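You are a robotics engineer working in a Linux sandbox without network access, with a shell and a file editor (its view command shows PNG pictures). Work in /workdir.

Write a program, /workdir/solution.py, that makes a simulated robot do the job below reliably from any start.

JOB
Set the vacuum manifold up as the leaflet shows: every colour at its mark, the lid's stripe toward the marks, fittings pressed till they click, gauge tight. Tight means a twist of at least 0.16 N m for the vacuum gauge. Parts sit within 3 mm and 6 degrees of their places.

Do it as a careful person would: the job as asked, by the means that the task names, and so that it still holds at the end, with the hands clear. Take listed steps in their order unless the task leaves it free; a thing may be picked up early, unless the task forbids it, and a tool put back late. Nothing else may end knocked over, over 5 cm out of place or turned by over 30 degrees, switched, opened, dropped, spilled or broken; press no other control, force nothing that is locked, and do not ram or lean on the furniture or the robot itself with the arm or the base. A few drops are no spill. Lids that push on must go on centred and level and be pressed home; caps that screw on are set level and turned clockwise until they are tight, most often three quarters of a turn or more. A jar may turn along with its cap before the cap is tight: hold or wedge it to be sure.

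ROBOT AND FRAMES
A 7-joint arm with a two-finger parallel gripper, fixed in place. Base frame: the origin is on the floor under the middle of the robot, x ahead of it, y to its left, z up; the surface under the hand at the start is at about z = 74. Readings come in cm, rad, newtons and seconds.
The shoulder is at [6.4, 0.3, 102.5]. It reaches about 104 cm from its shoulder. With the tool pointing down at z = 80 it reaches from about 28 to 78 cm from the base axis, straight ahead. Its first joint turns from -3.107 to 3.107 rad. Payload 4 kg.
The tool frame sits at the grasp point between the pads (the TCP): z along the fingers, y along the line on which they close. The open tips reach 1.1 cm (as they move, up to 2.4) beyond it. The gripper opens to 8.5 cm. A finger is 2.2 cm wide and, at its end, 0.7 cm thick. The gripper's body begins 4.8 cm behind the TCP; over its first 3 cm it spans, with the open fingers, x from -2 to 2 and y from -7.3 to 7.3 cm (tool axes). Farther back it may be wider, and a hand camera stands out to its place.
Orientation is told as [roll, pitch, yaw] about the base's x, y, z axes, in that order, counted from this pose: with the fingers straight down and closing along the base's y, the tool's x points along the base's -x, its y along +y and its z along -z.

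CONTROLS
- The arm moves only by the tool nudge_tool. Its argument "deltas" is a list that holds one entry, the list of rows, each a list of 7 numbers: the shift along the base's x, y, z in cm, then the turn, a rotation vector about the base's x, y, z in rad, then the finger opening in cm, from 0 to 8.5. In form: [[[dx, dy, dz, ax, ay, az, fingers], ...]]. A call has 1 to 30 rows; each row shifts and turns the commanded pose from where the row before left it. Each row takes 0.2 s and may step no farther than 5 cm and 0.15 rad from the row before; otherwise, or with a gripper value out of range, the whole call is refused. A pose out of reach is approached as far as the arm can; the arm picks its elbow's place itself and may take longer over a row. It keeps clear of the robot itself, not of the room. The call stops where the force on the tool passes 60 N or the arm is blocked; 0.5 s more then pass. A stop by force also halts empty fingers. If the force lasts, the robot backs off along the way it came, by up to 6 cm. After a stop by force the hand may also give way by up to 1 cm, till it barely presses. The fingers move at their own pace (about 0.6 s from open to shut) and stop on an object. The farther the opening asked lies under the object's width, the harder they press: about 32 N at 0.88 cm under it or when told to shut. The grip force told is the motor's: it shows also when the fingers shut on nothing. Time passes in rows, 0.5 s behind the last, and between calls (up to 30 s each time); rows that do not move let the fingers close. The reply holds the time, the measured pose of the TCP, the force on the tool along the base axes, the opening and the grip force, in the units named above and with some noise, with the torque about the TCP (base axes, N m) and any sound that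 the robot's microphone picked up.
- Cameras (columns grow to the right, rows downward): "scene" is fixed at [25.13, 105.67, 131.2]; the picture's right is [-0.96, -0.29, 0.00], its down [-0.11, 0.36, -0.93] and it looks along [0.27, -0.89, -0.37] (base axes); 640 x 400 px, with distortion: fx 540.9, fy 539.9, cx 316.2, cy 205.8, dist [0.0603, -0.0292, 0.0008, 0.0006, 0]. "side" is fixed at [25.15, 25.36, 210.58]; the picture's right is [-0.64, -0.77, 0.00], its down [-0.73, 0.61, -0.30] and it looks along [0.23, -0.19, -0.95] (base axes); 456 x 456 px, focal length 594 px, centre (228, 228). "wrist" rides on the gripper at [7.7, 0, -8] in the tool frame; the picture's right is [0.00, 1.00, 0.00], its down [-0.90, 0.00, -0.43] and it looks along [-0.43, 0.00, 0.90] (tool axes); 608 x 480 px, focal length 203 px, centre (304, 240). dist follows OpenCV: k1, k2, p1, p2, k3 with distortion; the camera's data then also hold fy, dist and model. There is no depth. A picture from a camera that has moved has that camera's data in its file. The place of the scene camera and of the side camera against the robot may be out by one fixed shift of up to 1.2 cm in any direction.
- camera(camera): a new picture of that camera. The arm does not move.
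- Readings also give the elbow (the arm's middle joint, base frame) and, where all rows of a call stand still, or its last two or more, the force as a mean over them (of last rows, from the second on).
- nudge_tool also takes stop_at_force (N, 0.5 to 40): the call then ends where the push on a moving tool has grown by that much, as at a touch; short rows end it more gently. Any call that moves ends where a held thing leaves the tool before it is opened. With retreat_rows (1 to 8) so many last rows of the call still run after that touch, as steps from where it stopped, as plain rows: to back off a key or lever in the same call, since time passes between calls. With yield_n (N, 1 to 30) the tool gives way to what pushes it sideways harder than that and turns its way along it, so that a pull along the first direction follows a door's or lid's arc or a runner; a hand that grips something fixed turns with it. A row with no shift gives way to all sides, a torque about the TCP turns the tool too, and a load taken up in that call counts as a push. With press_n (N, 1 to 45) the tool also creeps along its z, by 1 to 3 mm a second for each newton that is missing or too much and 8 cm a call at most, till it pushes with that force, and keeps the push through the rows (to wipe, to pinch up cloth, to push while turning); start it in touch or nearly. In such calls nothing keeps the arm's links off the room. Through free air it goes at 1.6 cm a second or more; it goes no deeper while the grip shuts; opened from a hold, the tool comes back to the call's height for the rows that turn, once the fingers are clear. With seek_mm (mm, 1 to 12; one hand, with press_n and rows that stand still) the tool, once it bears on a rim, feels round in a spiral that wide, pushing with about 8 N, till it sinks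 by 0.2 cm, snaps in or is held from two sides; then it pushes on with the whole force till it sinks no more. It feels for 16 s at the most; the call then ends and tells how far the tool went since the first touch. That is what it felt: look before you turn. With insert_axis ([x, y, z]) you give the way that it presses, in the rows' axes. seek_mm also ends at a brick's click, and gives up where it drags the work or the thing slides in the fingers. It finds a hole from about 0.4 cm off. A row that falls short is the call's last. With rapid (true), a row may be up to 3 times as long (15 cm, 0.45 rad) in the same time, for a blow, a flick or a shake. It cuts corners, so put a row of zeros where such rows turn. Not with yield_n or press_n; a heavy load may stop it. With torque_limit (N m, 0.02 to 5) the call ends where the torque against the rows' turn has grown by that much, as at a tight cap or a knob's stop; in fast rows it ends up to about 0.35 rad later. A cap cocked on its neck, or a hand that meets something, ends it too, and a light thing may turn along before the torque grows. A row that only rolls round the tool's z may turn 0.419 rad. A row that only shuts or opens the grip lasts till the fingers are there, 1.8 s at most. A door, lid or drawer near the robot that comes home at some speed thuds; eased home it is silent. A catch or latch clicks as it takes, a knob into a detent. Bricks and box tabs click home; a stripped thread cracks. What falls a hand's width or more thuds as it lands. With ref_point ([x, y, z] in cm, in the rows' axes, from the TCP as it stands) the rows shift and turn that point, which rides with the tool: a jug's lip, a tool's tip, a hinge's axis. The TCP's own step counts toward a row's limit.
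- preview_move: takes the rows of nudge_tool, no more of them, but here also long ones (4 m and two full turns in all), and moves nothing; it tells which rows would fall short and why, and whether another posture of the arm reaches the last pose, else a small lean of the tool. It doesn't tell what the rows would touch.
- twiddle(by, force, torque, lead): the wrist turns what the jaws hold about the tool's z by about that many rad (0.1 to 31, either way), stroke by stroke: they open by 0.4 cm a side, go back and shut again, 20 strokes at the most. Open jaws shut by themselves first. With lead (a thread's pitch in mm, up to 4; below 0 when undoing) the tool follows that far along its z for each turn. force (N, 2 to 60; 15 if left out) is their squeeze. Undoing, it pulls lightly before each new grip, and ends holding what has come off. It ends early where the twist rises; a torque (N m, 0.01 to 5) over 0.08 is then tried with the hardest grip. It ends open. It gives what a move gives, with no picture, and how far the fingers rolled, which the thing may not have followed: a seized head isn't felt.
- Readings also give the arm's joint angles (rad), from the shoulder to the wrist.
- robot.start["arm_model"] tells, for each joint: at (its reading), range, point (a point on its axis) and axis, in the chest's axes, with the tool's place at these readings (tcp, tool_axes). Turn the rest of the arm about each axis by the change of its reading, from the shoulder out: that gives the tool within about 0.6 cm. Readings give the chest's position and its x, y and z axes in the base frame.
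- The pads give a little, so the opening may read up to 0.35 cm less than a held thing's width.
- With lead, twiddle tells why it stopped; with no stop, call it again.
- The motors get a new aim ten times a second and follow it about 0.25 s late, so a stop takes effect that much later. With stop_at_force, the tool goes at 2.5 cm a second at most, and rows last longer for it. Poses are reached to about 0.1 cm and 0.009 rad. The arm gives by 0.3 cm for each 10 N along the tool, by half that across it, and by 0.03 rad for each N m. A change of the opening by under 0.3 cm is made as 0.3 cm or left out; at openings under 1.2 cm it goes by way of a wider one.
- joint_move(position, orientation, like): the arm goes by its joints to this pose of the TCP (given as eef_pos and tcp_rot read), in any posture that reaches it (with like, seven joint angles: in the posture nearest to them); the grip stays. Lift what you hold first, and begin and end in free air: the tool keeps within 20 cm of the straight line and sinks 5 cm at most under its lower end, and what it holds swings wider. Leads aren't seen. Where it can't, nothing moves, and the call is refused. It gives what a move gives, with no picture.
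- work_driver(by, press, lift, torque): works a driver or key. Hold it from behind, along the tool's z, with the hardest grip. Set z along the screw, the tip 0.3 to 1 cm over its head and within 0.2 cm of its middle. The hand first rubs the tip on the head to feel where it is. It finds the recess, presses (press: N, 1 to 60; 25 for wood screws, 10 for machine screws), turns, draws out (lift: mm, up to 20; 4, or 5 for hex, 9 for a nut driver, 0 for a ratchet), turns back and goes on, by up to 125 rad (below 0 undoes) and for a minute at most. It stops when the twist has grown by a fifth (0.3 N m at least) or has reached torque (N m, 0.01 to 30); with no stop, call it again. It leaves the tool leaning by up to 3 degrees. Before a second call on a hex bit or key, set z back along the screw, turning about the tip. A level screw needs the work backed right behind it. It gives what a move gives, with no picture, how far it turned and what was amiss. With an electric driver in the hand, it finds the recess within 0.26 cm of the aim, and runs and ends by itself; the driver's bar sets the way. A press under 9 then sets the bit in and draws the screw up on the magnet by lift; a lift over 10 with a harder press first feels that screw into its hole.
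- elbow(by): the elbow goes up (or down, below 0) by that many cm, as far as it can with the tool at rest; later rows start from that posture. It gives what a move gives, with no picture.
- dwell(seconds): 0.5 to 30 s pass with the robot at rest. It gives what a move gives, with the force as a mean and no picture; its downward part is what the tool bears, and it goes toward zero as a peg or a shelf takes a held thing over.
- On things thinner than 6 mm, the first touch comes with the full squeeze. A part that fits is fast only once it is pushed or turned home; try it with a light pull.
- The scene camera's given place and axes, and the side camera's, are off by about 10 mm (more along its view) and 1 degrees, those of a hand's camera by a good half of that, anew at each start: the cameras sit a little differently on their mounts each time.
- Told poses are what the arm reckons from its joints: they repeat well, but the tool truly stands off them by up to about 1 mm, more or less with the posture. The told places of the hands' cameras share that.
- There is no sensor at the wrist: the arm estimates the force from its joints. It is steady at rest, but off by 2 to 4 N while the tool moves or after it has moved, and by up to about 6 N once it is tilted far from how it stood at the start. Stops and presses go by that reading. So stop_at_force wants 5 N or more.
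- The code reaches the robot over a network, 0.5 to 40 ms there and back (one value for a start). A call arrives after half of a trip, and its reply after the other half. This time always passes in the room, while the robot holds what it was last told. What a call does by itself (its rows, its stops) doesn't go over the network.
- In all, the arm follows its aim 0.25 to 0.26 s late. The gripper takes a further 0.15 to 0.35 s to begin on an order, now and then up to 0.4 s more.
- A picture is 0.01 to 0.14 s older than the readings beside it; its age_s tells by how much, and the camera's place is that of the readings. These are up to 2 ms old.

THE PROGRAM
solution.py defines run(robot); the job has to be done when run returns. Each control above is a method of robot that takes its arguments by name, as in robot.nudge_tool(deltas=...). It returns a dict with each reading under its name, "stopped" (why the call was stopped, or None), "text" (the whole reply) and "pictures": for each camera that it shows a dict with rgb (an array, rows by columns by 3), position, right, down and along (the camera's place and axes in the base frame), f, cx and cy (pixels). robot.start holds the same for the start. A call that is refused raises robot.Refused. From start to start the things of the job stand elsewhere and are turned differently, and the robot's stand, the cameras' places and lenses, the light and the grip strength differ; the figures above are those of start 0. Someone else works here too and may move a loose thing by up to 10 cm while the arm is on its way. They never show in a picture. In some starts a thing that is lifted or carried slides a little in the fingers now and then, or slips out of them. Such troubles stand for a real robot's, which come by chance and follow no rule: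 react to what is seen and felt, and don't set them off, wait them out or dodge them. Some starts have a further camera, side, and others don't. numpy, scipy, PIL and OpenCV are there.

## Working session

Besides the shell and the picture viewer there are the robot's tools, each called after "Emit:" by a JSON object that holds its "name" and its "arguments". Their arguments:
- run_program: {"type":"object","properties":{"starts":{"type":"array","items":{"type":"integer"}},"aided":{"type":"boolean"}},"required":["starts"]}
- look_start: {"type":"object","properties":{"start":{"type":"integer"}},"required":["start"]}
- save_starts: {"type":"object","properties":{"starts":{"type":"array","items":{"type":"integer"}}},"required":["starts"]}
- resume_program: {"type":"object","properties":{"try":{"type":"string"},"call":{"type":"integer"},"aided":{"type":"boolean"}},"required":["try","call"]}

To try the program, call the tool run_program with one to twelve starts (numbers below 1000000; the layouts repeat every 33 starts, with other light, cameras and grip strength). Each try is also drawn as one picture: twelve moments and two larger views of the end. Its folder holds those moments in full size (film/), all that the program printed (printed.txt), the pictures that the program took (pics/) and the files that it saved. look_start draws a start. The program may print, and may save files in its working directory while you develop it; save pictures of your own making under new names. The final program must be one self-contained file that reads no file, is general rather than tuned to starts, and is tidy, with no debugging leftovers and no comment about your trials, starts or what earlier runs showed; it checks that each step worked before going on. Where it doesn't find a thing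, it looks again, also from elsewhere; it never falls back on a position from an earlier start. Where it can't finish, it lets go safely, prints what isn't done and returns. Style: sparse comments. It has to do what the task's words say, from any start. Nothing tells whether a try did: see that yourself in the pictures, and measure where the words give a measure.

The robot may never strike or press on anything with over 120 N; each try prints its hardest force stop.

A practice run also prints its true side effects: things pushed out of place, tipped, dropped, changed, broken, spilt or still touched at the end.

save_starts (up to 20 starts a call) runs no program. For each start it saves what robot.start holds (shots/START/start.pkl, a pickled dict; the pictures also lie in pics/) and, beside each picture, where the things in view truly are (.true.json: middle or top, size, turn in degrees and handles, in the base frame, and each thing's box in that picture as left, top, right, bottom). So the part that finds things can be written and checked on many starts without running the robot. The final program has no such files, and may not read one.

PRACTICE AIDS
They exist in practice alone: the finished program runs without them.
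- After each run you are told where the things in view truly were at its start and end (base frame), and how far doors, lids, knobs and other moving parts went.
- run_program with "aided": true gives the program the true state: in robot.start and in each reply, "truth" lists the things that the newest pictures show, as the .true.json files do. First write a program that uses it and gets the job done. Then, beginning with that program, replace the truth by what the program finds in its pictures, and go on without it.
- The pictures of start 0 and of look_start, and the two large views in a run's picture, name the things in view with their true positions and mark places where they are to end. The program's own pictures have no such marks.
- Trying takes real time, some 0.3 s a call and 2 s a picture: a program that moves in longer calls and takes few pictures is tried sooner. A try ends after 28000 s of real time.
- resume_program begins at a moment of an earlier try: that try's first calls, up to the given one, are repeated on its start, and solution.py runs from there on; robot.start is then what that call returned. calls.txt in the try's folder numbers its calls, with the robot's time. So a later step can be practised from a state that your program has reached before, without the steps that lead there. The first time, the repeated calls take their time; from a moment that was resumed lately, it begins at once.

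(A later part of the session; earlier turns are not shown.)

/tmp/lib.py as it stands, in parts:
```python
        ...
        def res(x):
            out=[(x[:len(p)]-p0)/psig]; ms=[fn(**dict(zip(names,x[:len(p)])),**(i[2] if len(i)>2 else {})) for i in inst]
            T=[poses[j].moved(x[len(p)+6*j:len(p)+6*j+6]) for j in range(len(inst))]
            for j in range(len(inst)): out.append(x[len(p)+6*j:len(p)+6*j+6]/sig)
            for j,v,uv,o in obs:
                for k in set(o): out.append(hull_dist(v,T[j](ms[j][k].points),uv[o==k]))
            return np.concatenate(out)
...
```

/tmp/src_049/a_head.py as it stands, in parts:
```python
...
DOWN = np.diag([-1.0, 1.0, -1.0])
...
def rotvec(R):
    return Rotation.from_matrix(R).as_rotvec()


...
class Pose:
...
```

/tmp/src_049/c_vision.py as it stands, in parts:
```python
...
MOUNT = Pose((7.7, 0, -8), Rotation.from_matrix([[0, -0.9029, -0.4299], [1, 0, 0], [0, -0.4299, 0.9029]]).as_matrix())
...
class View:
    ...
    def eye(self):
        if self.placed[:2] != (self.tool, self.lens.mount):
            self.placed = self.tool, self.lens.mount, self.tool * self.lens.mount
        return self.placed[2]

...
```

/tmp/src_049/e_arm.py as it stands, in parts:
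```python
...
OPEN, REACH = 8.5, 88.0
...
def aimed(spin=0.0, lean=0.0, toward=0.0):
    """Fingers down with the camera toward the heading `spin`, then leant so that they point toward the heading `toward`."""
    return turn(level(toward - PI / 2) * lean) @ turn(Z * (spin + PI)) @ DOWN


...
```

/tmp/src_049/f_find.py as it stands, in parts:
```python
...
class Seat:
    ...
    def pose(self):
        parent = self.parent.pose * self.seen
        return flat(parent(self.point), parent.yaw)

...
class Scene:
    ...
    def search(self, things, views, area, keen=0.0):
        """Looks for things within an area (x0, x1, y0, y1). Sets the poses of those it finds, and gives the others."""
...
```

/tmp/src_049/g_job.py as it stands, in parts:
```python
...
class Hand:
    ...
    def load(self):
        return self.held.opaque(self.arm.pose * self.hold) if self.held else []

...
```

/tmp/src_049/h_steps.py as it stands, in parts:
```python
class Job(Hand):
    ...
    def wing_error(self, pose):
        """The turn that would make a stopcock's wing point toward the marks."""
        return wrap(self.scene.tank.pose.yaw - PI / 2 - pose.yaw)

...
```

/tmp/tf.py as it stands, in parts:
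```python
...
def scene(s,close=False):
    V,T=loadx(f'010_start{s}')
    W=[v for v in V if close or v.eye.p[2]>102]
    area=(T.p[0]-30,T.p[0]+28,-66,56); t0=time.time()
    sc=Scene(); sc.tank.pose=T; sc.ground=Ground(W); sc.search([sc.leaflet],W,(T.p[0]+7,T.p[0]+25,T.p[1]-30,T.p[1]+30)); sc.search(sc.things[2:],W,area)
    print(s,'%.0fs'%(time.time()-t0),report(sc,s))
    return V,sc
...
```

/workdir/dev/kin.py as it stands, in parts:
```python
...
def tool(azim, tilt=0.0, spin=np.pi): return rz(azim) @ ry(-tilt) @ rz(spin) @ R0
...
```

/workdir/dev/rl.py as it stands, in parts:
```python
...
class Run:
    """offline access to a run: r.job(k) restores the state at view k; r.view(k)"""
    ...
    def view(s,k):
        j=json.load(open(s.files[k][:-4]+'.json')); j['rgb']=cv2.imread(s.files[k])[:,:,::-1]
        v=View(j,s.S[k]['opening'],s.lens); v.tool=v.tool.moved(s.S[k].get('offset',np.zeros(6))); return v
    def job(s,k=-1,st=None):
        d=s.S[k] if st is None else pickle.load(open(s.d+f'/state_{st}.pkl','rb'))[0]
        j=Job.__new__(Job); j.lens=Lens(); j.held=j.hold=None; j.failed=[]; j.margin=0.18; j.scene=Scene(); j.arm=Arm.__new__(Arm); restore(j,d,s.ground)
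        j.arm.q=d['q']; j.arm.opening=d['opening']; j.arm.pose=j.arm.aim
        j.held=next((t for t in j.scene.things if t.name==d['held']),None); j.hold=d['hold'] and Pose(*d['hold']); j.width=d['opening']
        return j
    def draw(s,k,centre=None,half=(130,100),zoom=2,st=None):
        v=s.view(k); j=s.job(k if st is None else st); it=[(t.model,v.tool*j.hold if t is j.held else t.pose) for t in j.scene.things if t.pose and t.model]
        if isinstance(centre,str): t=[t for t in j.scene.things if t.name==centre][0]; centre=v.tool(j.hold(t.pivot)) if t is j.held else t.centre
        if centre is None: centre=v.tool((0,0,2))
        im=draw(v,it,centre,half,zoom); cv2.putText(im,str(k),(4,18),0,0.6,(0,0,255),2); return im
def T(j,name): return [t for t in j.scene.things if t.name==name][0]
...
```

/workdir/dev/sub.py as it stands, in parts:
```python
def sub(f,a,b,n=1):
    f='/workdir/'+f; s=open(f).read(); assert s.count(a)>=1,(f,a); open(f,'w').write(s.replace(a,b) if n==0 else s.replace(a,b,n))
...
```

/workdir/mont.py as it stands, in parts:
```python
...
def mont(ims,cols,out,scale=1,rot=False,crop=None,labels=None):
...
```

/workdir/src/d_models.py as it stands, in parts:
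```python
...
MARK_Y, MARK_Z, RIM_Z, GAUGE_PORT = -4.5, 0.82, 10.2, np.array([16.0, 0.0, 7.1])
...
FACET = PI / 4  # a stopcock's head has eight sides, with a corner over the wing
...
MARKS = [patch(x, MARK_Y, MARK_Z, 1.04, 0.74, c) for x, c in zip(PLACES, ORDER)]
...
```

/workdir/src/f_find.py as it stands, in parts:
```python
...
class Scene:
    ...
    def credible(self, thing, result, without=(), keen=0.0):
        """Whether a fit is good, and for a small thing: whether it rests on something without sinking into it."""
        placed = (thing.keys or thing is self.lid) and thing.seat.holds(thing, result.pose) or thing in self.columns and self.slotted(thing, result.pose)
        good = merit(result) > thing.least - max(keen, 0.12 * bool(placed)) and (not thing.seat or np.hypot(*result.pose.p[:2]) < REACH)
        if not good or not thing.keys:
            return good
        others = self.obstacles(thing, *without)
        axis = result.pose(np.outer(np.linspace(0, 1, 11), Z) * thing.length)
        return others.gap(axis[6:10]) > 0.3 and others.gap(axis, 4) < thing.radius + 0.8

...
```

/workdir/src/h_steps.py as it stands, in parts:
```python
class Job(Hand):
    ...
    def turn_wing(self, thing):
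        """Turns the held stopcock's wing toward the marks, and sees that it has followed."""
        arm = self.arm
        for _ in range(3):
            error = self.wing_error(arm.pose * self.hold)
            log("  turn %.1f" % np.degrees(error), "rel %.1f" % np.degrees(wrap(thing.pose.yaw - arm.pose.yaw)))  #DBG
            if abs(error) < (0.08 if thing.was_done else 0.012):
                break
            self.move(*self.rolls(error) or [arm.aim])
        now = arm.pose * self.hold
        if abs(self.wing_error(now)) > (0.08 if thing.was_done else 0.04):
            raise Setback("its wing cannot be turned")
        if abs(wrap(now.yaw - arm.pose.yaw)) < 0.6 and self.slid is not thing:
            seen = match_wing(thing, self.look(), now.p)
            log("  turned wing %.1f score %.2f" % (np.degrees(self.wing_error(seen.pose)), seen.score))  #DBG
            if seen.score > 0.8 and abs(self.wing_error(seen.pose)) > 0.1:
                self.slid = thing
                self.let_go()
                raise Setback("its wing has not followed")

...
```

```bash
cd /workdir/dev; python3 - <<'E'
from sub import *
sub(F,""" and (not thing.seat or np.hypot(*result.pose.p[:2]) < REACH)
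""","\n")
sub(H,"abs(self.wing_error(seen.pose)) > 0.1:","abs(self.wing_error(seen.pose)) > FACET / 3:")
E
python3 - <<'E'
from rl import *
r=Run('049_start207')
ims=[]
for k in (0,1,2,3,4,10):
    v=r.view(k); j=r.job(11)
    print(k,v.tool.p,np.degrees(rotvec(v.tool.R@aimed(0,0,0).T)).round(0),r.S[k]['q'],r.S[k].get('offset'),json.load(open(r.files[k][:-4]+'.json'))['age_s'])
    ims.append(draw(v,[(MARKS,j.scene.tank.pose)],j.scene.tank.pose((0,MARK_Y,MARK_Z)),(200,130),1.6))
mont(ims,3,'/workdir/v/a.png')
r=Run('049_start203')
for k in (0,1,2,3,4,10): print(k,r.view(k).tool.p,r.S[k]['q'],r.S[k].get('offset'))
E
sed -n 1,140p ../src/c_vision.py
```

```text
0 [ 50.04   0.02 103.04] [ -0. -14.   0.] [0.01 0.17 0.01 1.76 0.   0.96 0.  ] [ 0.14  0.07  0.61 -0.   -0.   -0.  ] 0.053
1 [58.73 -3.82 89.41] [ -5.  -3. 110.] [-0.29  0.63 -0.34  1.54  0.25  0.93  1.8 ] [-0.01  0.21  0.58 -0.   -0.    0.  ] 0.033
2 [55.47 -8.21 87.29] [ 27. -16.  58.] [-0.65  0.81 -0.35  1.42 -0.26  1.16  1.54] [ 0.14  0.07  0.57 -0.   -0.   -0.  ] 0.037
3 [55.43 14.12 87.27] [-27. -16. -59.] [ 1.03  1.03  1.05  1.33 -0.34  1.29 -1.16] [ 0.13  0.12  0.59 -0.   -0.   -0.  ] 0.03
4 [58.71  9.13 89.74] [  11.   -6. -120.] [ 0.84  0.79  1.14  1.66 -0.86  1.06 -1.57] [ 0.11  0.07  0.57 -0.   -0.   -0.  ] 0.022
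10 [48.62  2.77 79.25] [ 0. -5.  0.] [ 0.47  0.67  0.59  2.01 -0.69  0.57  0.59] [-0.15  0.17  0.59 -0.   -0.   -0.  ] 0.044
0 [ 50.03   0.03 103.  ] [ 0.01  0.17  0.01  1.76 -0.    0.96  0.01] [ 0.02  0.1  -0.03  0.    0.    0.  ]
1 [ 59.58 -10.76  89.41] [-0.4   0.67 -0.32  1.46  0.23  0.97  1.95] [ 0.02  0.08 -0.01  0.    0.   -0.  ]
2 [ 56.46 -15.49  87.31] [-0.7   0.89 -0.3   1.22 -0.24  1.31  1.61] [ 0.02  0.1  -0.02  0.    0.   -0.  ]
3 [56.4   7.06 90.41] [ 0.97  0.97  1.13  1.41 -0.34  1.24 -1.  ] [ 0.01  0.1  -0.01  0.    0.   -0.  ]
4 [59.43  1.79 89.75] [ 0.7   0.8   1.16  1.65 -0.89  1.08 -1.41] [ 0.    0.1  -0.02  0.    0.   -0.  ]
10 [49.84 -4.32 79.17] [ 0.31  0.69  0.62  1.97 -0.72  0.61  0.78] [ 0.    0.1  -0.02  0.    0.   -0.  ]
# ---------------------------------------------------------------- pictures and model fitting

TABLE_RGB = np.array([0.62, 0.68, 0.66], np.float32)
HUES = {"red": (5, 13), "orange": (24, 11), "brass": (40, 16), "yellow": (51, 15), "green": (128, 24), "blue": (217, 17), "purple": (282, 30)}
CLIP = 0.975
MOUNT = Pose((7.7, 0, -8), Rotation.from_matrix([[0, -0.9029, -0.4299], [1, 0, 0], [0, -0.4299, 0.9029]]).as_matrix())


def ramp(x, lo, hi):
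    return np.clip((x - lo) / (hi - lo), 0, 1)


class Lens:
    """What is learnt about the wrist camera: where it sits on the tool, how its told place differs from the arm's, and the table's colour."""

    def __init__(self):
        self.mount, self.table, self.gain, self.burnt, self.offsets = MOUNT, None, 1.0, False, []

    def learn_colour(self, view, raw):
        x, y = np.meshgrid(np.arange(45.0, 85), np.arange(-50.0, 60))
        uv, depth = view.project(np.c_[x.ravel(), y.ravel(), np.full(x.size, TABLE)])
        c = look_up(raw, uv[(depth > 0) & view.open_at(uv)])
        c = c[c.mean(1) > 0.4 * np.percentile(c.mean(1), 90)]
        self.burnt = np.mean(c[:, 1] > CLIP) > 0.25
        if self.burnt:
            c = np.r_[c[(c.max(1) < CLIP) & (c[:, 1] > 0.75) & (c[:, 0] < 0.975 * c[:, 1])], [TABLE_RGB]]
        else:
            c = c[c[:, 2] / c[:, 0] > np.median(c[:, 2] / c[:, 0])]
        chroma = c / c[:, 1:2]
        centre = np.median(chroma, 0)
        for _ in range(5):
            centre = np.median(chroma[np.abs(chroma - centre).max(1) < 0.04], 0)
        self.table = centre.astype(np.float32)

    def mend(self, raw):
        """Gives overexposed patches a colour again: the table's if they border on it, or else a warm white."""
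        table = (raw / self.table).max(2, keepdims=True) * self.table
        alike = np.abs(np.minimum(table, 1) - raw).max(2) < 0.03

        def bordering(mask, share):
            count, labels = cv2.connectedComponents(mask, connectivity=4)
            beside = cv2.dilate(labels.astype(np.float32), np.ones((3, 3), np.uint8)).astype(int) * (labels == 0)
            touching, rim = (np.bincount(patches.ravel(), minlength=count) for patches in (beside * alike, beside))
            return (touching > share * rim)[labels]

        burnt = (alike & (raw.max(2) > CLIP)).astype(np.uint8)
        wide = cv2.morphologyEx(burnt, cv2.MORPH_OPEN, cv2.getStructuringElement(cv2.MORPH_ELLIPSE, (51, 51)))
        bare = bordering(burnt, 0.1) & ((wide > 0) | bordering(burnt - wide, 0.3))
        return np.where(burnt[..., None], np.where(bare[..., None], table, raw * np.float32((1.06, 1.01, 0.95))), raw)

    def balance(self, raw):
        rgb = (self.mend(raw) if self.burnt else raw) * (TABLE_RGB / TABLE_RGB[1] / self.table)
        c = cv2.resize(rgb, None, fx=0.25, fy=0.25, interpolation=cv2.INTER_AREA).reshape(-1, 3)
        c = c[c[:, 1] > 0.3]
        table = np.abs(c / c[:, 1:2] - TABLE_RGB / TABLE_RGB[1]).max(1) < 0.03
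        if table.sum() > 300:
            self.gain = float(TABLE_RGB[1] / np.median(c[table, 1]))
        return rgb * self.gain


def look_up(image, uv):
    grid = np.asarray(uv, np.float32).reshape(-1, 2)
    n = len(grid)
    grid = grid[None] if 0 < n < 30000 else np.concatenate([grid, np.zeros((1024 - n % 1024, 2), np.float32)]).reshape(-1, 1024, 2)
    out = cv2.remap(image, grid, None, cv2.INTER_LINEAR, borderMode=cv2.BORDER_REPLICATE)
    return out.reshape(-1, *image.shape[2:])[:n].reshape(np.shape(uv)[:-1] + image.shape[2:])


class View:
    def __init__(self, picture, opening, lens):
        told = Pose(picture["position"], Rotation.from_matrix(np.c_[picture["right"], picture["down"], picture["along"]]).as_matrix())
        self.tool, self.lens, self.opening = told * MOUNT.inv(), lens, opening
        self.f, self.centre = picture["f"], np.array([picture["cx"], picture["cy"]]) - 0.5
        self.rgb, self.maps, self.placed = np.asarray(picture["rgb"], np.float32) / 255, {}, (None, None, None)
        self.draw_gripper()
        if lens.table is None:
            lens.learn_colour(self, self.rgb)
        self.rgb = cv2.GaussianBlur(lens.balance(self.rgb), (0, 0), 0.6)

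    @property
    def eye(self):
        if self.placed[:2] != (self.tool, self.lens.mount):
            self.placed = self.tool, self.lens.mount, self.tool * self.lens.mount
        return self.placed[2]

    def project(self, points, eye=None):
        eye = eye or self.eye
        q = (np.asarray(points, float) - eye.p) @ eye.R
        return q[..., :2] / np.maximum(q[..., 2:], 0.2) * self.f + self.centre, q[..., 2]

    def rays(self, uv):
        uv = np.asarray(uv, float)
        return np.concatenate([(uv - self.centre) / self.f, np.ones(uv.shape[:-1] + (1,))], -1) @ self.eye.R.T

    def on_plane(self, uv, z):
        ray, o = self.rays(uv), self.eye.p
        return o + ray * (z - o[2]) / np.minimum(ray[..., 2:], -0.02)

    def draw_gripper(self):
        mask = np.ones(self.rgb.shape[:2], np.uint8)
        for solid in finger_solids(self.opening):
            uv = self.project(self.tool(solid))[0]
            cv2.fillConvexPoly(mask, cv2.convexHull(np.clip(uv, -3000, 3000).astype(np.int32)), 0)
        mask = cv2.erode(mask, np.ones((5, 5), np.uint8))
        mask[:3], mask[-3:], mask[:, :3], mask[:, -3:] = 0, 0, 0, 0
        self.free = mask

    def open_at(self, uv):
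        return look_up(self.free, uv) > 0

    def sees(self, points, blockers=()):
        uv, depth = self.project(points)
        ok = (depth > 1) & self.open_at(uv)
        for box in blockers:
            ok &= ~box.hides(points, self.eye.p)
        return ok

    def match(self, kind, uv):
        return look_up(self.share(kind), uv) * np.float32(1 / 255)

    def share(self, kind):
        """How well each pixel matches a kind of surface, from 0 to 255."""
        if kind not in self.maps:
            h, s, v = cv2.split(cv2.cvtColor(self.rgb, cv2.COLOR_RGB2HSV))
            if kind in HUES:
                hue, width = (30, 15) if kind == "orange" and self.lens.burnt else HUES[kind]
                off = np.abs((h - hue + 180) % 360 - 180)
                floor = {"yellow": 0.33, "orange": 0.33, "brass": 0.42, "purple": 0.12}.get(kind, 0.24)
                m = ramp(off, width + 5, width - 3) * ramp(s, floor, floor + 0.2) * ramp(v, 0.08, 0.16)
            elif kind == "pale":
                warm = ramp((self.rgb[..., 0] - self.rgb[..., 2]) / (v + 0.05), -0.01, 0.05)
                m = np.maximum(warm * ramp(v, 0.46, 0.6), ramp(v, 0.73, 0.79)) * ramp(s, 0.42, 0.3)
            elif kind == "table":
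                off = self.rgb / (self.rgb[..., 1:2] + 0.01) - TABLE_RGB / TABLE_RGB[1]
                m = ramp(np.abs(off).max(2), 0.11, 0.06) * ramp(off[..., 0] - off[..., 2], 0.13, 0.08) * ramp(v, 0.3, 0.4) * ramp(v, 0.86, 0.8)
            elif kind == "grey":
                m = ramp(v, 0.24, 0.3) * ramp(v, 0.6, 0.53) * ramp(s, 0.18, 0.12) * (1 - self.share("table") / 255)
            elif kind == "dark":
                v = v / np.maximum(cv2.blur(v, (81, 81)) / 0.62, 1)
                m = ramp(v, 0.34, 0.22) * ramp(s * v, 0.14, 0.08)
```

View /workdir/v/a.png

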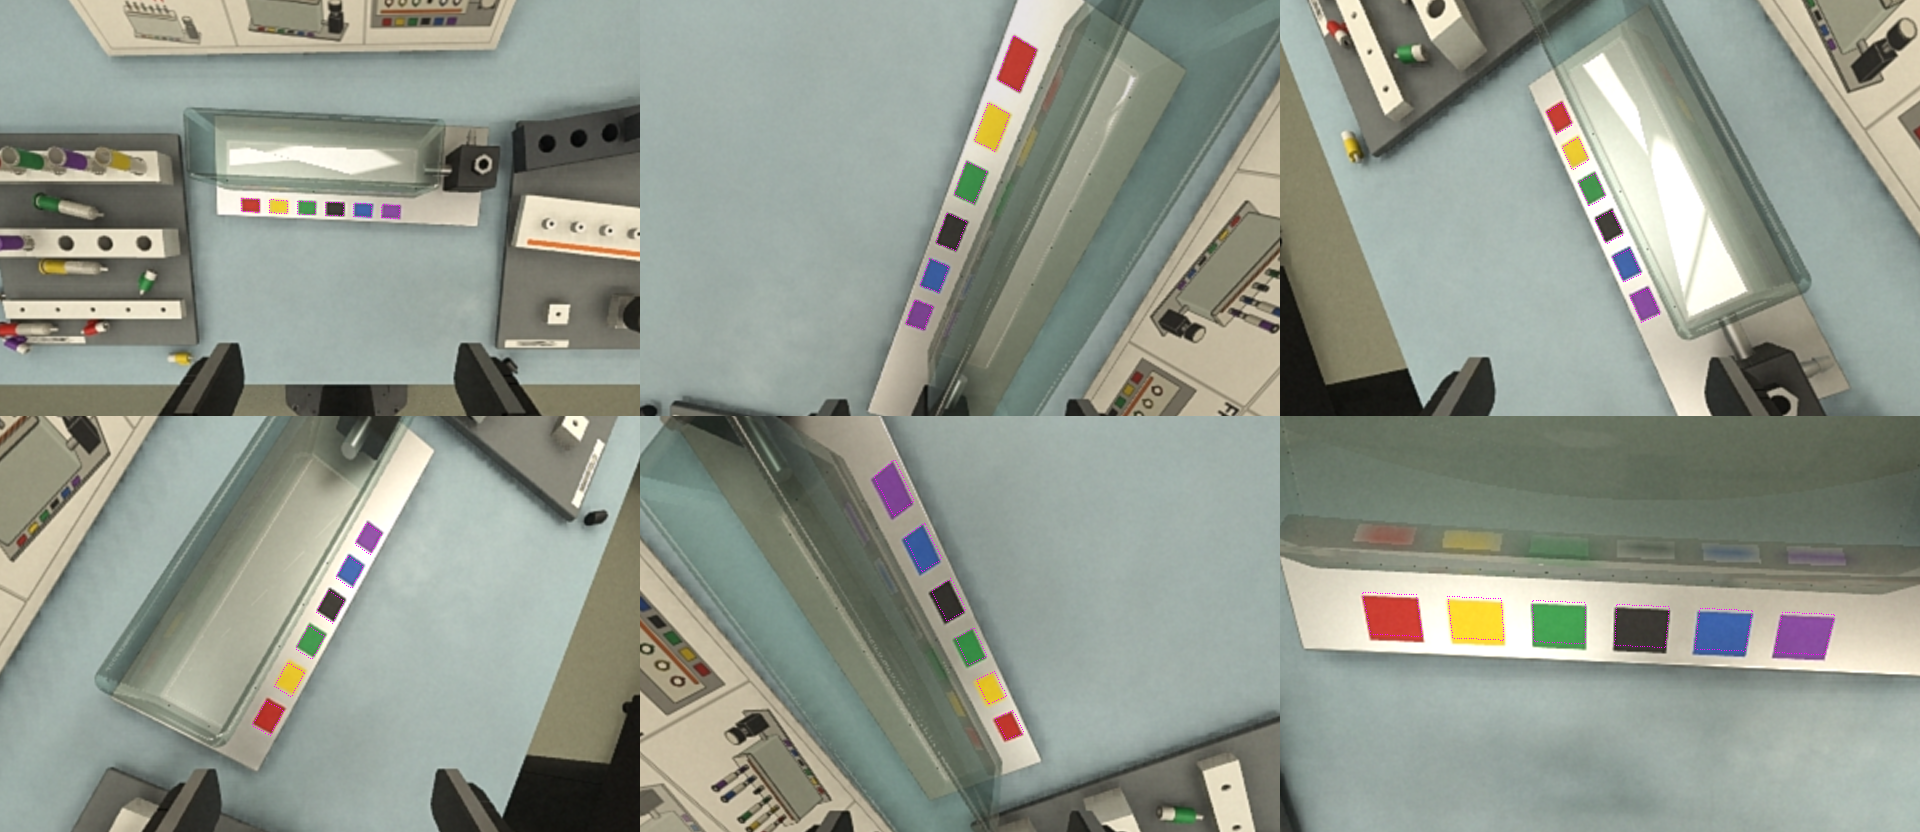

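```bash
cd /workdir/dev; cat z_dbg.py | head -70; grep -n "def twist_to" -A4 ../src/a_head.py; grep -n "def moved" -A4 ../src/a_head.py; grep -n "def read" -A22 ../src/e_arm.py; grep -n "def exact" -A8 ../src/e_arm.py; sed -n 1,12p ../runs/049_start207/replies.txt | cut -c1-400
```

```text
import pickle, time, os, traceback
np.set_printoptions(precision=2, suppress=True, linewidth=250)
_T0 = time.time(); _S = dict(calls=0, clock=0, views=[])
def log(*a):
    with open("log.txt", "a") as f: print("%4d %5.0f" % (_S["calls"], _S["clock"]), *[np.array(x).round(2) if isinstance(x, tuple) else x for x in a], file=f)
class Spy:
    def __init__(s, robot): s.r = robot; s.start = robot.start; s.Refused = robot.Refused
    def __getattr__(s, name):
        def call(**kw):
            _S["calls"] += 1; r = getattr(s.r, name)(**kw); _S["clock"] = r.get("clock", _S["clock"])
            if name == "camera": _S["truth"] = r.get("truth")
            with open("replies.txt", "a") as f: print(_S["calls"], name, {k: v for k, v in kw.items() if k != "deltas"}, len(kw.get("deltas", [[]])[0]), r["text"].replace("\n", " | "), file=f)
            return r
        return call
def state(job):
    P = lambda p: None if p is None else (p.p, p.R)
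    g = job.scene.ground
    return dict(calls=_S["calls"], truth=_S.get("truth"), mount=P(job.lens.mount), table=job.lens.table, burnt=job.lens.burnt, things={t.name: (P(t.pose), 0, t.done) for t in job.scene.things},
                held=job.held and job.held.name, hold=P(job.hold), opening=job.arm.opening, q=job.arm.q, aim=P(job.arm.aim), rounds=job.rounds,
                offset=np.median(job.lens.offsets, 0))
def restore(job, d, ground=None):
    P = lambda p: None if p is None else Pose(*p)
    job.lens.mount, job.lens.table, job.rounds = P(d["mount"]), d["table"], d["rounds"]; job.lens.burnt = d.get("burnt", False)
    for t in job.scene.things:
        p, _, t.done = d["things"].get(t.name, (None, 0, False)); t.pose = P(p)
    if ground: job.scene.ground = Ground.__new__(Ground); job.scene.ground.__dict__ = ground
    job.arm.aim = P(d["aim"]); job.arm.grip = min(d["opening"], 8.5)
_look = Hand.look
def look(self):
    v = _look(self); _S["views"].append(state(self)); pickle.dump(_S["views"], open("views.pkl", "wb")); log("  look", len(_S["views"]) - 1); return v
Hand.look = look
def mark(job, name):
    if not job.lens.offsets: return
    pickle.dump((state(job), job.scene.ground.__dict__), open("state_%d.pkl" % _S["calls"], "wb")); log("MARK", name, "real %.0f" % (time.time() - _T0))
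def begin(robot, resume=None):
    job = Job(Spy(robot))
    if resume:
        d, g = pickle.load(open(resume, "rb")); restore(job, d, g); _S["calls"] = d["calls"]
    return job

KNOWN={'clock','eef_pos','tcp_rot','force','torque','opening','gripper_force','joint angles','elbow',"joints allow a turn about the tool's z of",'chest position','chest axes','text','pictures','mean force','truth'}
77:    def twist_to(self, other):
78-        return np.r_[other.p - self.p, rotvec(other.R @ self.R.T)]
79-
80-    @property
81-    def yaw(self):
73:    def moved(self, twist):
74-        """Shifted by twist[:3] and turned about its origin by twist[3:], both in the outer axes."""
75-        return Pose(self.p + twist[:3], turn(twist[3:]) @ self.R)
76-
77-    def twist_to(self, other):
85:    def read(self, reply, aim=None):
86-        self.reply, self.stopped = reply, reply["stopped"]
87-        self.pose = Pose(reply["eef_pos"], Rotation.from_euler("xyz", reply["tcp_rot"]).as_matrix() @ DOWN)
88-        self.q, self.opening, self.force = np.array(reply["joint angles"]), reply["opening"], np.array(reply["force"])
89-        for sound in re.findall("snap|click|pop", str(reply.get("heard"))):
90-            self.clicked, self.popped = sound != "pop", sound == "pop" or self.popped
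91-        log("  HEARD", reply["heard"]) if "heard" in reply else 0  #DBG
92-        self.aim = self.pose if aim is None or self.stopped else aim
93-        return not self.stopped
94-
95-    def send(self, poses, **options):
96-        for i in range(0, len(poses), 30):
97-            part = poses[i:i + 30]
98-            rows = [[*map(float, a.twist_to(b)), self.grip] for a, b in zip([self.aim] + part, part)]
99-            if not self.read(self.robot.nudge_tool(deltas=[rows], **options), None if "press_n" in options else part[-1]):
100-                return False
101-        return True
102-
103-    def move(self, *poses, step=4.0, swing=0.14, grip=None, **options):
104-        if grip is not None:
105-            self.grip = float(np.clip(grip, 0, OPEN))
106-        rows = []
107-        for before, a, b in zip((self.aim, self.aim) + poses, (self.aim,) + poses, poses):
117:    def exact(self, goal):
118-        """The pose to command so that the measured one becomes the goal."""
119-        return goal.moved(self.pose.twist_to(self.aim))
120-
121-    def jump(self, pose, q):
122-        angles = Rotation.from_matrix(pose.R @ DOWN).as_euler("xyz")
123-        try:
124-            return self.read(self.robot.joint_move(position=pose.p.tolist(), orientation=angles.tolist(), like=q.tolist()), pose)
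125-        except self.robot.Refused:
1 nudge_tool {} 24 clock: 5.5 | eef_pos: [50.0, -0.16, 107.09] | tcp_rot: [-0.005, 0.25, 3.14] | force: [-0.5, 0.4, 1.4] | torque: [-0.21, 0.03, 0.18] | opening: 8.53 | gripper_force: 0.1 | joint angles: [0.539, 0.143, 0.646, 1.679, -0.127, 1.101, 0.133] | elbow: [11.81, 2.68, 144.11] | joints allow a turn about the tool's z of: [4.189, -2.967] | chest position: [0.02, -0.01, 102.47] | chest axes:
2 joint_move {'position': [50.0, 0.0, 107.0], 'orientation': [0.0, 0.2500000000000002, 3.141592653589793], 'like': [-1.2901173136508877e-17, 0.13673474508859218, -0.0, 1.6647733752196612, -2.0685268764724703e-17, 1.0900845332815399, -1.0230305444119944e-16]} 0 clock: 7.8 | eef_pos: [50.03, 0.04, 106.99] | tcp_rot: [0.005, 0.249, -3.138] | force: [2.1, -1.4, 1.2] | torque: [0.05, 0.43, 0.12] | open
3 nudge_tool {} 2 clock: 8.7 | eef_pos: [50.02, 0.03, 106.99] | tcp_rot: [0.003, 0.249, -3.138] | force: [1.9, -1.4, 1.0] | mean force: [2.1, -1.49, 1.08] | torque: [0.05, 0.39, 0.12] | opening: 8.53 | gripper_force: 0.0 | joint angles: [0.007, 0.138, 0.007, 1.663, 0.003, 1.091, 0.002] | elbow: [11.79, -0.5, 144.2] | joints allow a turn about the tool's z of: [3.142, -3.142] | chest position: [0.0
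4 nudge_tool {} 2 clock: 9.7 | eef_pos: [50.04, 0.02, 103.04] | tcp_rot: [0.005, 0.249, -3.138] | force: [1.9, -1.9, 2.4] | torque: [0.31, 0.28, 0.28] | opening: 8.53 | gripper_force: 0.0 | joint angles: [0.005, 0.166, 0.007, 1.761, 0.003, 0.965, 0.002] | elbow: [12.9, -0.49, 143.98] | joints allow a turn about the tool's z of: [3.142, -3.142] | chest position: [0.02, -0.01, 102.47] | chest axes: 
5 camera {'camera': 'wrist'} 0 taken
6 nudge_tool {} 14 clock: 13.2 | eef_pos: [58.59, -3.67, 89.38] | tcp_rot: [0.08, -0.028, -1.218] | force: [2.3, -1.0, 1.4] | torque: [0.01, 0.4, 0.13] | opening: 8.53 | gripper_force: 0.0 | joint angles: [-0.288, 0.63, -0.344, 1.536, 0.246, 0.934, 1.799] | elbow: [29.4, -7.6, 136.6] | joints allow a turn about the tool's z of: [5.934, -1.92] | chest position: [0.02, -0.01, 102.47] | chest axes: [
7 camera {'camera': 'wrist'} 0 taken
8 nudge_tool {} 8 clock: 15.4 | eef_pos: [55.47, -8.28, 87.29] | tcp_rot: [-0.283, 0.448, -2.163] | force: [1.1, 2.3, 2.8] | torque: [-0.61, 0.21, 0.19] | opening: 8.53 | gripper_force: 0.1 | joint angles: [-0.646, 0.81, -0.349, 1.415, -0.258, 1.161, 1.545] | elbow: [29.91, -18.7, 131.7] | joints allow a turn about the tool's z of: [5.236, -2.443] | chest position: [0.02, -0.01, 102.47] | chest ax
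9 camera {'camera': 'wrist'} 0 taken
10 nudge_tool {} 21 clock: 20.2 | eef_pos: [55.42, 14.17, 87.3] | tcp_rot: [0.283, 0.452, 2.159] | force: [1.9, -1.0, 1.8] | torque: [0.14, 0.21, -0.09] | opening: 8.53 | gripper_force: 0.0 | joint angles: [1.028, 1.028, 1.047, 1.328, -0.337, 1.293, -1.162] | elbow: [25.5, 30.7, 123.69] | joints allow a turn about the tool's z of: [2.269, -5.061] | chest position: [0.02, -0.01, 102.47] | chest axe
11 camera {'camera': 'wrist'} 0 taken
12 nudge_tool {} 9 clock: 22.6 | eef_pos: [58.34, 8.89, 89.66] | tcp_rot: [-0.15, -0.091, 1.053] | force: [2.6, -0.6, 0.1] | torque: [0.05, 0.35, 0.07] | opening: 8.53 | gripper_force: 0.2 | joint angles: [0.841, 0.789, 1.143, 1.66, -0.859, 1.056, -1.571] | elbow: [26.91, 21.9, 131.69] | joints allow a turn about the tool's z of: [1.745, -6.109] | chest position: [0.02, -0.01, 102.47] | chest axes
```

```bash
cd /workdir/dev; cat > t_off.py <<'E'
from rl import *
import re
def pairs(r,n=400):
    out=[];k=0;pose=None
    for l in open(r.d+'/replies.txt'):
        m=re.search(r'eef_pos: (\[.*?\]) \| tcp_rot: (\[.*?\])',l)
        if m: pose=Pose(json.loads(m.group(1)),Rotation.from_euler('xyz',json.loads(m.group(2))).as_matrix()@DOWN)
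        if ' camera ' in l:
            if k>=len(r.files) or k>=n: break
            j=json.load(open(r.files[k][:-4]+'.json')); k+=1
            told=Pose(j["position"], Rotation.from_matrix(np.c_[j["right"], j["down"], j["along"]]).as_matrix())
            out.append((pose,told))
    return out
if __name__=='__main__':
  for d in sorted(glob.glob('/workdir/runs/04[0-9]*')):
    try: r=Run(os.path.basename(d)); P=pairs(r)
    except Exception as e: continue
    if len(P)<20 or P[0][0] is None: continue
    A=np.vstack([np.c_[p.R,np.eye(3)] for p,t in P]); b=np.concatenate([t.p-p.p for p,t in P])
    x=np.linalg.lstsq(A,b,rcond=None)[0]; res=(b-A@x).reshape(-1,3)
    rot=np.array([rotvec(MOUNT.R.T@p.R.T@t.R) for p,t in P]); rw=np.array([rotvec(t.R@MOUNT.R.T@p.R.T) for p,t in P])
    print(os.path.basename(d),'tool',x[:3]-MOUNT.p,'world',x[3:],'res',res.std(0),'rot tool',np.degrees(rot.mean(0)),np.degrees(rot.std(0)),'w',np.degrees(rw.mean(0)),np.degrees(rw.std(0)),'cal',r.lens.mount.p-MOUNT.p)
E
python3 t_off.py
```

```text
040_start103 tool [-0.01 -0.    0.  ] world [-0.08  0.01  0.02] res [0.02 0.02 0.02] rot tool [-0.06  0.02 -0.02] [0.07 0.06 0.05] w [-0.02  0.09  0.02] [0.04 0.04 0.04] cal [-0.01 -0.3  -0.41]
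040_start67 tool [-0.01 -0.    0.  ] world [0.05 0.06 0.02] res [0.02 0.02 0.02] rot tool [-0.03 -0.01  0.02] [0.04 0.04 0.04] w [ 0.02  0.02 -0.02] [0.04 0.04 0.04] cal [-0.43 -0.02  0.36]
040_start69 tool [-0.01 -0.    0.  ] world [ 0.02 -0.08  0.02] res [0.02 0.02 0.02] rot tool [-0.03  0.04 -0.09] [0.06 0.07 0.05] w [-0.05  0.06  0.11] [0.04 0.04 0.04] cal [-0.07  0.14  1.5 ]
040_start72 tool [-0.01  0.    0.  ] world [0.06 0.03 0.02] res [0.02 0.02 0.02] rot tool [-0.04 -0.03  0.04] [0.08 0.07 0.05] w [ 0.04  0.1  -0.05] [0.04 0.04 0.04] cal [-0.12  0.52  0.03]
040_start74 tool [-0.01  0.    0.01] world [-0.02 -0.07  0.02] res [0.02 0.02 0.02] rot tool [-0.04 -0.01  0.02] [0.08 0.07 0.05] w [ 0.04  0.09 -0.01] [0.04 0.04 0.04] cal [ 0.28 -0.03 -0.27]
040_start76 tool [-0.01 -0.    0.01] world [-0.05  0.08  0.03] res [0.02 0.02 0.02] rot tool [-0.03 -0.01  0.02] [0.06 0.05 0.04] w [-0.02  0.05 -0.03] [0.04 0.04 0.04] cal [ 0.41 -0.68  0.54]
040_start77 tool [-0.01 -0.    0.01] world [ 0.09 -0.03  0.03] res [0.02 0.02 0.02] rot tool [-0.02  0.04 -0.04] [0.07 0.06 0.05] w [-0.06 -0.05  0.04] [0.04 0.05 0.04] cal [-0.65 -0.25  1.13]
041_start136 tool [-0.01  0.    0.  ] world [0.   0.08 0.02] res [0.02 0.02 0.02] rot tool [-0.03 -0.01  0.03] [0.07 0.06 0.04] w [-0.04  0.05 -0.03] [0.04 0.04 0.04] cal [ 0.22 -0.23 -0.17]
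041_start47 tool [-0.01 -0.    0.01] world [-0.05 -0.06  0.02] res [0.02 0.02 0.02] rot tool [-0.04  0.01  0.  ] [0.05 0.05 0.04] w [-0.06  0.04 -0.01] [0.04 0.04 0.04] cal [ 0.56 -0.53 -0.02]
041_start49 tool [-0.01 -0.    0.01] world [-0.07  0.06  0.03] res [0.02 0.02 0.02] rot tool [-0.03  0.02 -0.03] [0.04 0.04 0.04] w [-0.03  0.01  0.03] [0.04 0.04 0.04] cal [-0.32 -0.14  0.79]
041_start50 tool [-0.01 -0.    0.01] world [ 0.03 -0.07  0.03] res [0.02 0.02 0.02] rot tool [-0.03  0.02 -0.03] [0.06 0.06 0.04] w [-0.03  0.06  0.04] [0.04 0.04 0.04] cal [-0.29 -0.69  0.01]
041_start51 tool [-0.01  0.    0.01] world [ 0.06 -0.08  0.03] res [0.02 0.02 0.02] rot tool [-0.02  0.02 -0.02] [0.05 0.05 0.04] w [-0.03 -0.03  0.03] [0.04 0.04 0.04] cal [ 0.56 -0.37  0.1 ]
041_start53 tool [-0.01  0.    0.01] world [-0.08  0.02  0.03] res [0.02 0.02 0.02] rot tool [-0.02  0.01 -0.03] [0.04 0.05 0.04] w [0.04 0.01 0.04] [0.04 0.04 0.04] cal [ 0.13 -0.34  0.31]
041_start54 tool [-0.01 -0.    0.  ] world [-0.05 -0.05  0.02] res [0.02 0.02 0.02] rot tool [-0.03  0.06 -0.11] [0.07 0.08 0.05] w [-0.1   0.    0.12] [0.04 0.04 0.04] cal [ 0.36  0.2  -0.98]
046_start47 tool [-0.01 -0.    0.01] world [-0.05 -0.06  0.02] res [0.02 0.02 0.02] rot tool [-0.04  0.01  0.  ] [0.05 0.06 0.04] w [-0.06  0.03 -0.  ] [0.04 0.04 0.04] cal [ 0.6  -0.37 -0.02]
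046_start49 tool [-0.01 -0.    0.01] world [-0.08  0.06  0.03] res [0.02 0.02 0.01] rot tool [-0.03  0.02 -0.03] [0.04 0.04 0.03] w [-0.02  0.01  0.03] [0.04 0.04 0.04] cal [-0.26 -0.22  0.76]
046_start57 tool [-0.01 -0.    0.01] world [-0.08 -0.03  0.03] res [0.02 0.02 0.02] rot tool [-0.03 -0.02  0.05] [0.03 0.04 0.03] w [-0.01 -0.   -0.06] [0.04 0.04 0.04] cal [-0.06 -0.1   0.05]
046_start60 tool [-0.01 -0.    0.02] world [0.03 0.1  0.04] res [0.02 0.02 0.02] rot tool [-0.04  0.03 -0.01] [0.08 0.1  0.06] w [-0.13 -0.03  0.  ] [0.04 0.04 0.04] cal [0.04 0.27 1.44]
046_start62 tool [-0.01  0.    0.01] world [ 0.06 -0.08  0.03] res [0.02 0.02 0.02] rot tool [-0.03  0.03 -0.04] [0.05 0.05 0.04] w [-0.04 -0.02  0.05] [0.04 0.04 0.04] cal [-0.5  -0.34  1.14]
046_start63 tool [-0.01 -0.    0.01] world [ 0.09 -0.05  0.03] res [0.02 0.02 0.02] rot tool [-0.03 -0.01 -0.01] [0.04 0.04 0.04] w [0.01 0.02 0.01] [0.04 0.04 0.04] cal [-0.15  0.18  1.51]
046_start65 tool [ 0.05 -0.    0.03] world [-0.07 -0.06  0.03] res [0.02 0.02 0.02] rot tool [-0.   -0.04  0.1 ] [0.07 0.06 0.04] w [ 0.04 -0.05 -0.11] [0.04 0.04 0.04] cal [-0.71 -0.29 -0.19]
047_start52 tool [-0.01  0.    0.01] world [ 0.07 -0.05  0.03] res [0.01 0.02 0.02] rot tool [-0.01  0.01 -0.01] [0.07 0.07 0.05] w [-0.07 -0.06  0.  ] [0.04 0.04 0.04] cal [0.3  0.44 0.58]
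048_start200 tool [-0.01  0.    0.01] world [ 0.02 -0.06  0.02] res [0.02 0.02 0.02] rot tool [-0.04  0.01 -0.02] [0.1  0.07 0.05] w [0.03 0.11 0.04] [0.04 0.04 0.04] cal [-0.32 -0.73 -0.73]
048_start203 tool [-0.01 -0.    0.01] world [-0.   -0.08  0.02] res [0.02 0.02 0.02] rot tool [-0.04  0.03 -0.01] [0.07 0.07 0.05] w [-0.06 -0.06  0.01] [0.05 0.05 0.04] cal [-0.26 -0.65  0.73]
048_start205 tool [-0.1   0.    0.19] world [0.01 0.09 0.02] res [0.02 0.02 0.02] rot tool [-0.02  0.03 -0.1 ] [0.05 0.07 0.05] w [0.04 0.02 0.11] [0.04 0.05 0.04] cal [ 0.79 -0.21 -1.44]
048_start207 tool [-0.29 -0.    0.59] world [ 0.02 -0.1   0.03] res [0.02 0.02 0.02] rot tool [-0.01 -0.06 -0.02] [0.1  0.08 0.05] w [0.1  0.1  0.02] [0.04 0.04 0.04] cal [ 1.24 -0.18 -1.67]
048_start213 tool [0.12 0.   0.07] world [0.09 0.04 0.03] res [0.02 0.02 0.02] rot tool [-0.01  0.01 -0.08] [0.05 0.06 0.04] w [ 0.04 -0.02  0.09] [0.04 0.04 0.04] cal [-0.99  0.24  0.03]
048_start220 tool [-0.01 -0.    0.01] world [-0.    0.08  0.02] res [0.02 0.02 0.02] rot tool [-0.03 -0.03  0.06] [0.07 0.07 0.04] w [ 0.03  0.07 -0.08] [0.04 0.04 0.04] cal [ 0.   -0.47 -0.52]
048_start229 tool [-0.01  0.    0.01] world [ 0.05 -0.04  0.02] res [0.02 0.02 0.02] rot tool [-0.02 -0.01  0.01] [0.08 0.06 0.05] w [-0.   -0.09 -0.01] [0.04 0.05 0.04] cal [ 0.19 -0.17  0.2 ]
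049_start203 tool [-0.01  0.    0.01] world [-0.   -0.08  0.02] res [0.02 0.02 0.02] rot tool [-0.03  0.01 -0.02] [0.06 0.06 0.05] w [-0.06 -0.05  0.01] [0.04 0.04 0.04] cal [-0.31 -0.66  0.7 ]
049_start207 tool [-0.28  0.    0.59] world [ 0.02 -0.1   0.03] res [0.01 0.02 0.02] rot tool [-0.04 -0.02 -0.02] [0.1  0.09 0.07] w [0.1  0.1  0.02] [0.04 0.04 0.04] cal [ 0.76 -0.02 -1.3 ]
049_start210 tool [-0.01  0.    0.01] world [-0.09  0.05  0.03] res [0.02 0.02 0.02] rot tool [-0.03 -0.   -0.03] [0.07 0.06 0.05] w [0.05 0.06 0.04] [0.04 0.04 0.04] cal [-0.18 -0.44  0.47]
049_start211 tool [-0.01  0.    0.01] world [0.   0.07 0.02] res [0.02 0.02 0.02] rot tool [-0.03  0.01 -0.01] [0.06 0.06 0.05] w [-0.07 -0.02  0.01] [0.04 0.04 0.04] cal [-0.    0.39  0.46]
049_start223 tool [-0.01 -0.    0.01] world [-0.08  0.01  0.03] res [0.02 0.02 0.02] rot tool [-0.03  0.04 -0.04] [0.06 0.06 0.05] w [-0.08  0.03  0.04] [0.04 0.04 0.04] cal [ 0.65 -0.21 -0.23]
049_start224 tool [-0.01 -0.    0.01] world [0.01 0.07 0.02] res [0.02 0.01 0.02] rot tool [-0.05 -0.    0.17] [0.09 0.09 0.05] w [-0.03  0.13 -0.16] [0.04 0.04 0.04] cal [-0.33 -0.2  -0.02]
049_start226 tool [-0.01 -0.    0.  ] world [-0.07  0.06  0.03] res [0.02 0.02 0.02] rot tool [-0.04  0.    0.01] [0.05 0.05 0.04] w [-0.02  0.05 -0.01] [0.04 0.04 0.04] cal [ 0.15  0.43 -0.52]
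```

```bash
cd /workdir/dev; python3 - <<'E'
from t_off import *
for d in sorted(glob.glob('/workdir/runs/04[689]*')):
    try: r=Run(os.path.basename(d)); P=pairs(r)
    except Exception as e: continue
    if len(P)<20 or P[0][0] is None: continue
    A=np.vstack([np.c_[p.R,np.eye(3)] for p,t in P]); b=np.concatenate([t.p-p.p for p,t in P])
    x=np.linalg.lstsq(A,b,rcond=None)[0]; res=np.linalg.norm((b-A@x).reshape(-1,3),axis=1)
    rw=np.array([rotvec(t.R@MOUNT.R.T@p.R.T) for p,t in P]); rw=np.degrees(np.linalg.norm(rw-np.median(rw,0),axis=1))
    print(os.path.basename(d),np.percentile(res,[50,90,99,100]).round(3),res.argmax(),np.percentile(rw,[50,90,99,100]))
r=Run('049_start207');P=pairs(r)
# repeatability of told places without a move between
E
grep -n "offsets" ../src/*.py *.py | cut -c1-170; grep -n "View(" ../src/*.py | cut -c1-170
```

```text
046_start47 [0.03 0.04 0.06 0.07] 73 [0.06 0.1  0.12 0.14]
046_start49 [0.03 0.04 0.05 0.06] 186 [0.06 0.09 0.13 0.16]
046_start57 [0.03 0.04 0.05 0.07] 39 [0.06 0.09 0.12 0.13]
046_start60 [0.03 0.05 0.07 0.08] 73 [0.07 0.11 0.13 0.18]
046_start62 [0.03 0.04 0.07 0.08] 26 [0.06 0.1  0.14 0.15]
046_start63 [0.03 0.04 0.05 0.06] 185 [0.06 0.09 0.13 0.14]
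046_start65 [0.03 0.04 0.05 0.06] 206 [0.06 0.09 0.13 0.17]
048_start200 [0.03 0.04 0.06 0.08] 85 [0.06 0.1  0.12 0.12]
048_start203 [0.03 0.05 0.06 0.07] 204 [0.07 0.12 0.16 0.16]
048_start205 [0.03 0.05 0.07 0.07] 115 [0.07 0.11 0.14 0.18]
048_start207 [0.03 0.04 0.06 0.07] 31 [0.06 0.1  0.12 0.14]
048_start213 [0.03 0.04 0.06 0.07] 98 [0.06 0.1  0.12 0.14]
048_start220 [0.03 0.05 0.06 0.08] 11 [0.06 0.1  0.12 0.15]
048_start229 [0.03 0.04 0.06 0.07] 103 [0.06 0.1  0.12 0.16]
049_start203 [0.03 0.05 0.08 0.09] 1 [0.06 0.1  0.15 0.23]
049_start207 [0.02 0.04 0.05 0.06] 230 [0.06 0.09 0.13 0.15]
049_start210 [0.03 0.04 0.08 0.11] 84 [0.06 0.1  0.14 0.22]
049_start211 [0.02 0.04 0.05 0.06] 42 [0.06 0.1  0.12 0.14]
049_start223 [0.03 0.04 0.06 0.06] 182 [0.06 0.1  0.13 0.17]
049_start224 [0.03 0.04 0.05 0.05] 9 [0.06 0.1  0.11 0.12]
049_start226 [0.02 0.04 0.05 0.06] 3 [0.06 0.1  0.13 0.14]
../src/c_vision.py:17:        self.mount, self.table, self.gain, self.burnt, self.offsets = MOUNT, None, 1.0, False, []
../src/f_find.py:101:            offsets = np.round(points @ turn(Z * yaw)[:2, :2].T * 2).astype(int)
../src/f_find.py:102:            r = np.abs(offsets).max()
../src/f_find.py:104:            np.add.at(kernel, tuple((offsets + r).T), weight / len(points))
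../src/g_job.py:25:        self.lens.offsets.append(view.tool.twist_to(self.arm.pose))
../src/g_job.py:26:        view.tool = view.tool.moved(np.median(self.lens.offsets, 0))
z_dbg.py:20:                offset=np.median(job.lens.offsets, 0))
z_dbg.py:33:    if not job.lens.offsets: return
../src/g_job.py:24:        view = View(self.robot.camera(camera="wrist")["pictures"]["wrist"], self.arm.opening, self.lens)
../src/g_job.py:200:        View(self.robot.start["pictures"]["wrist"], self.arm.opening, self.lens)
```

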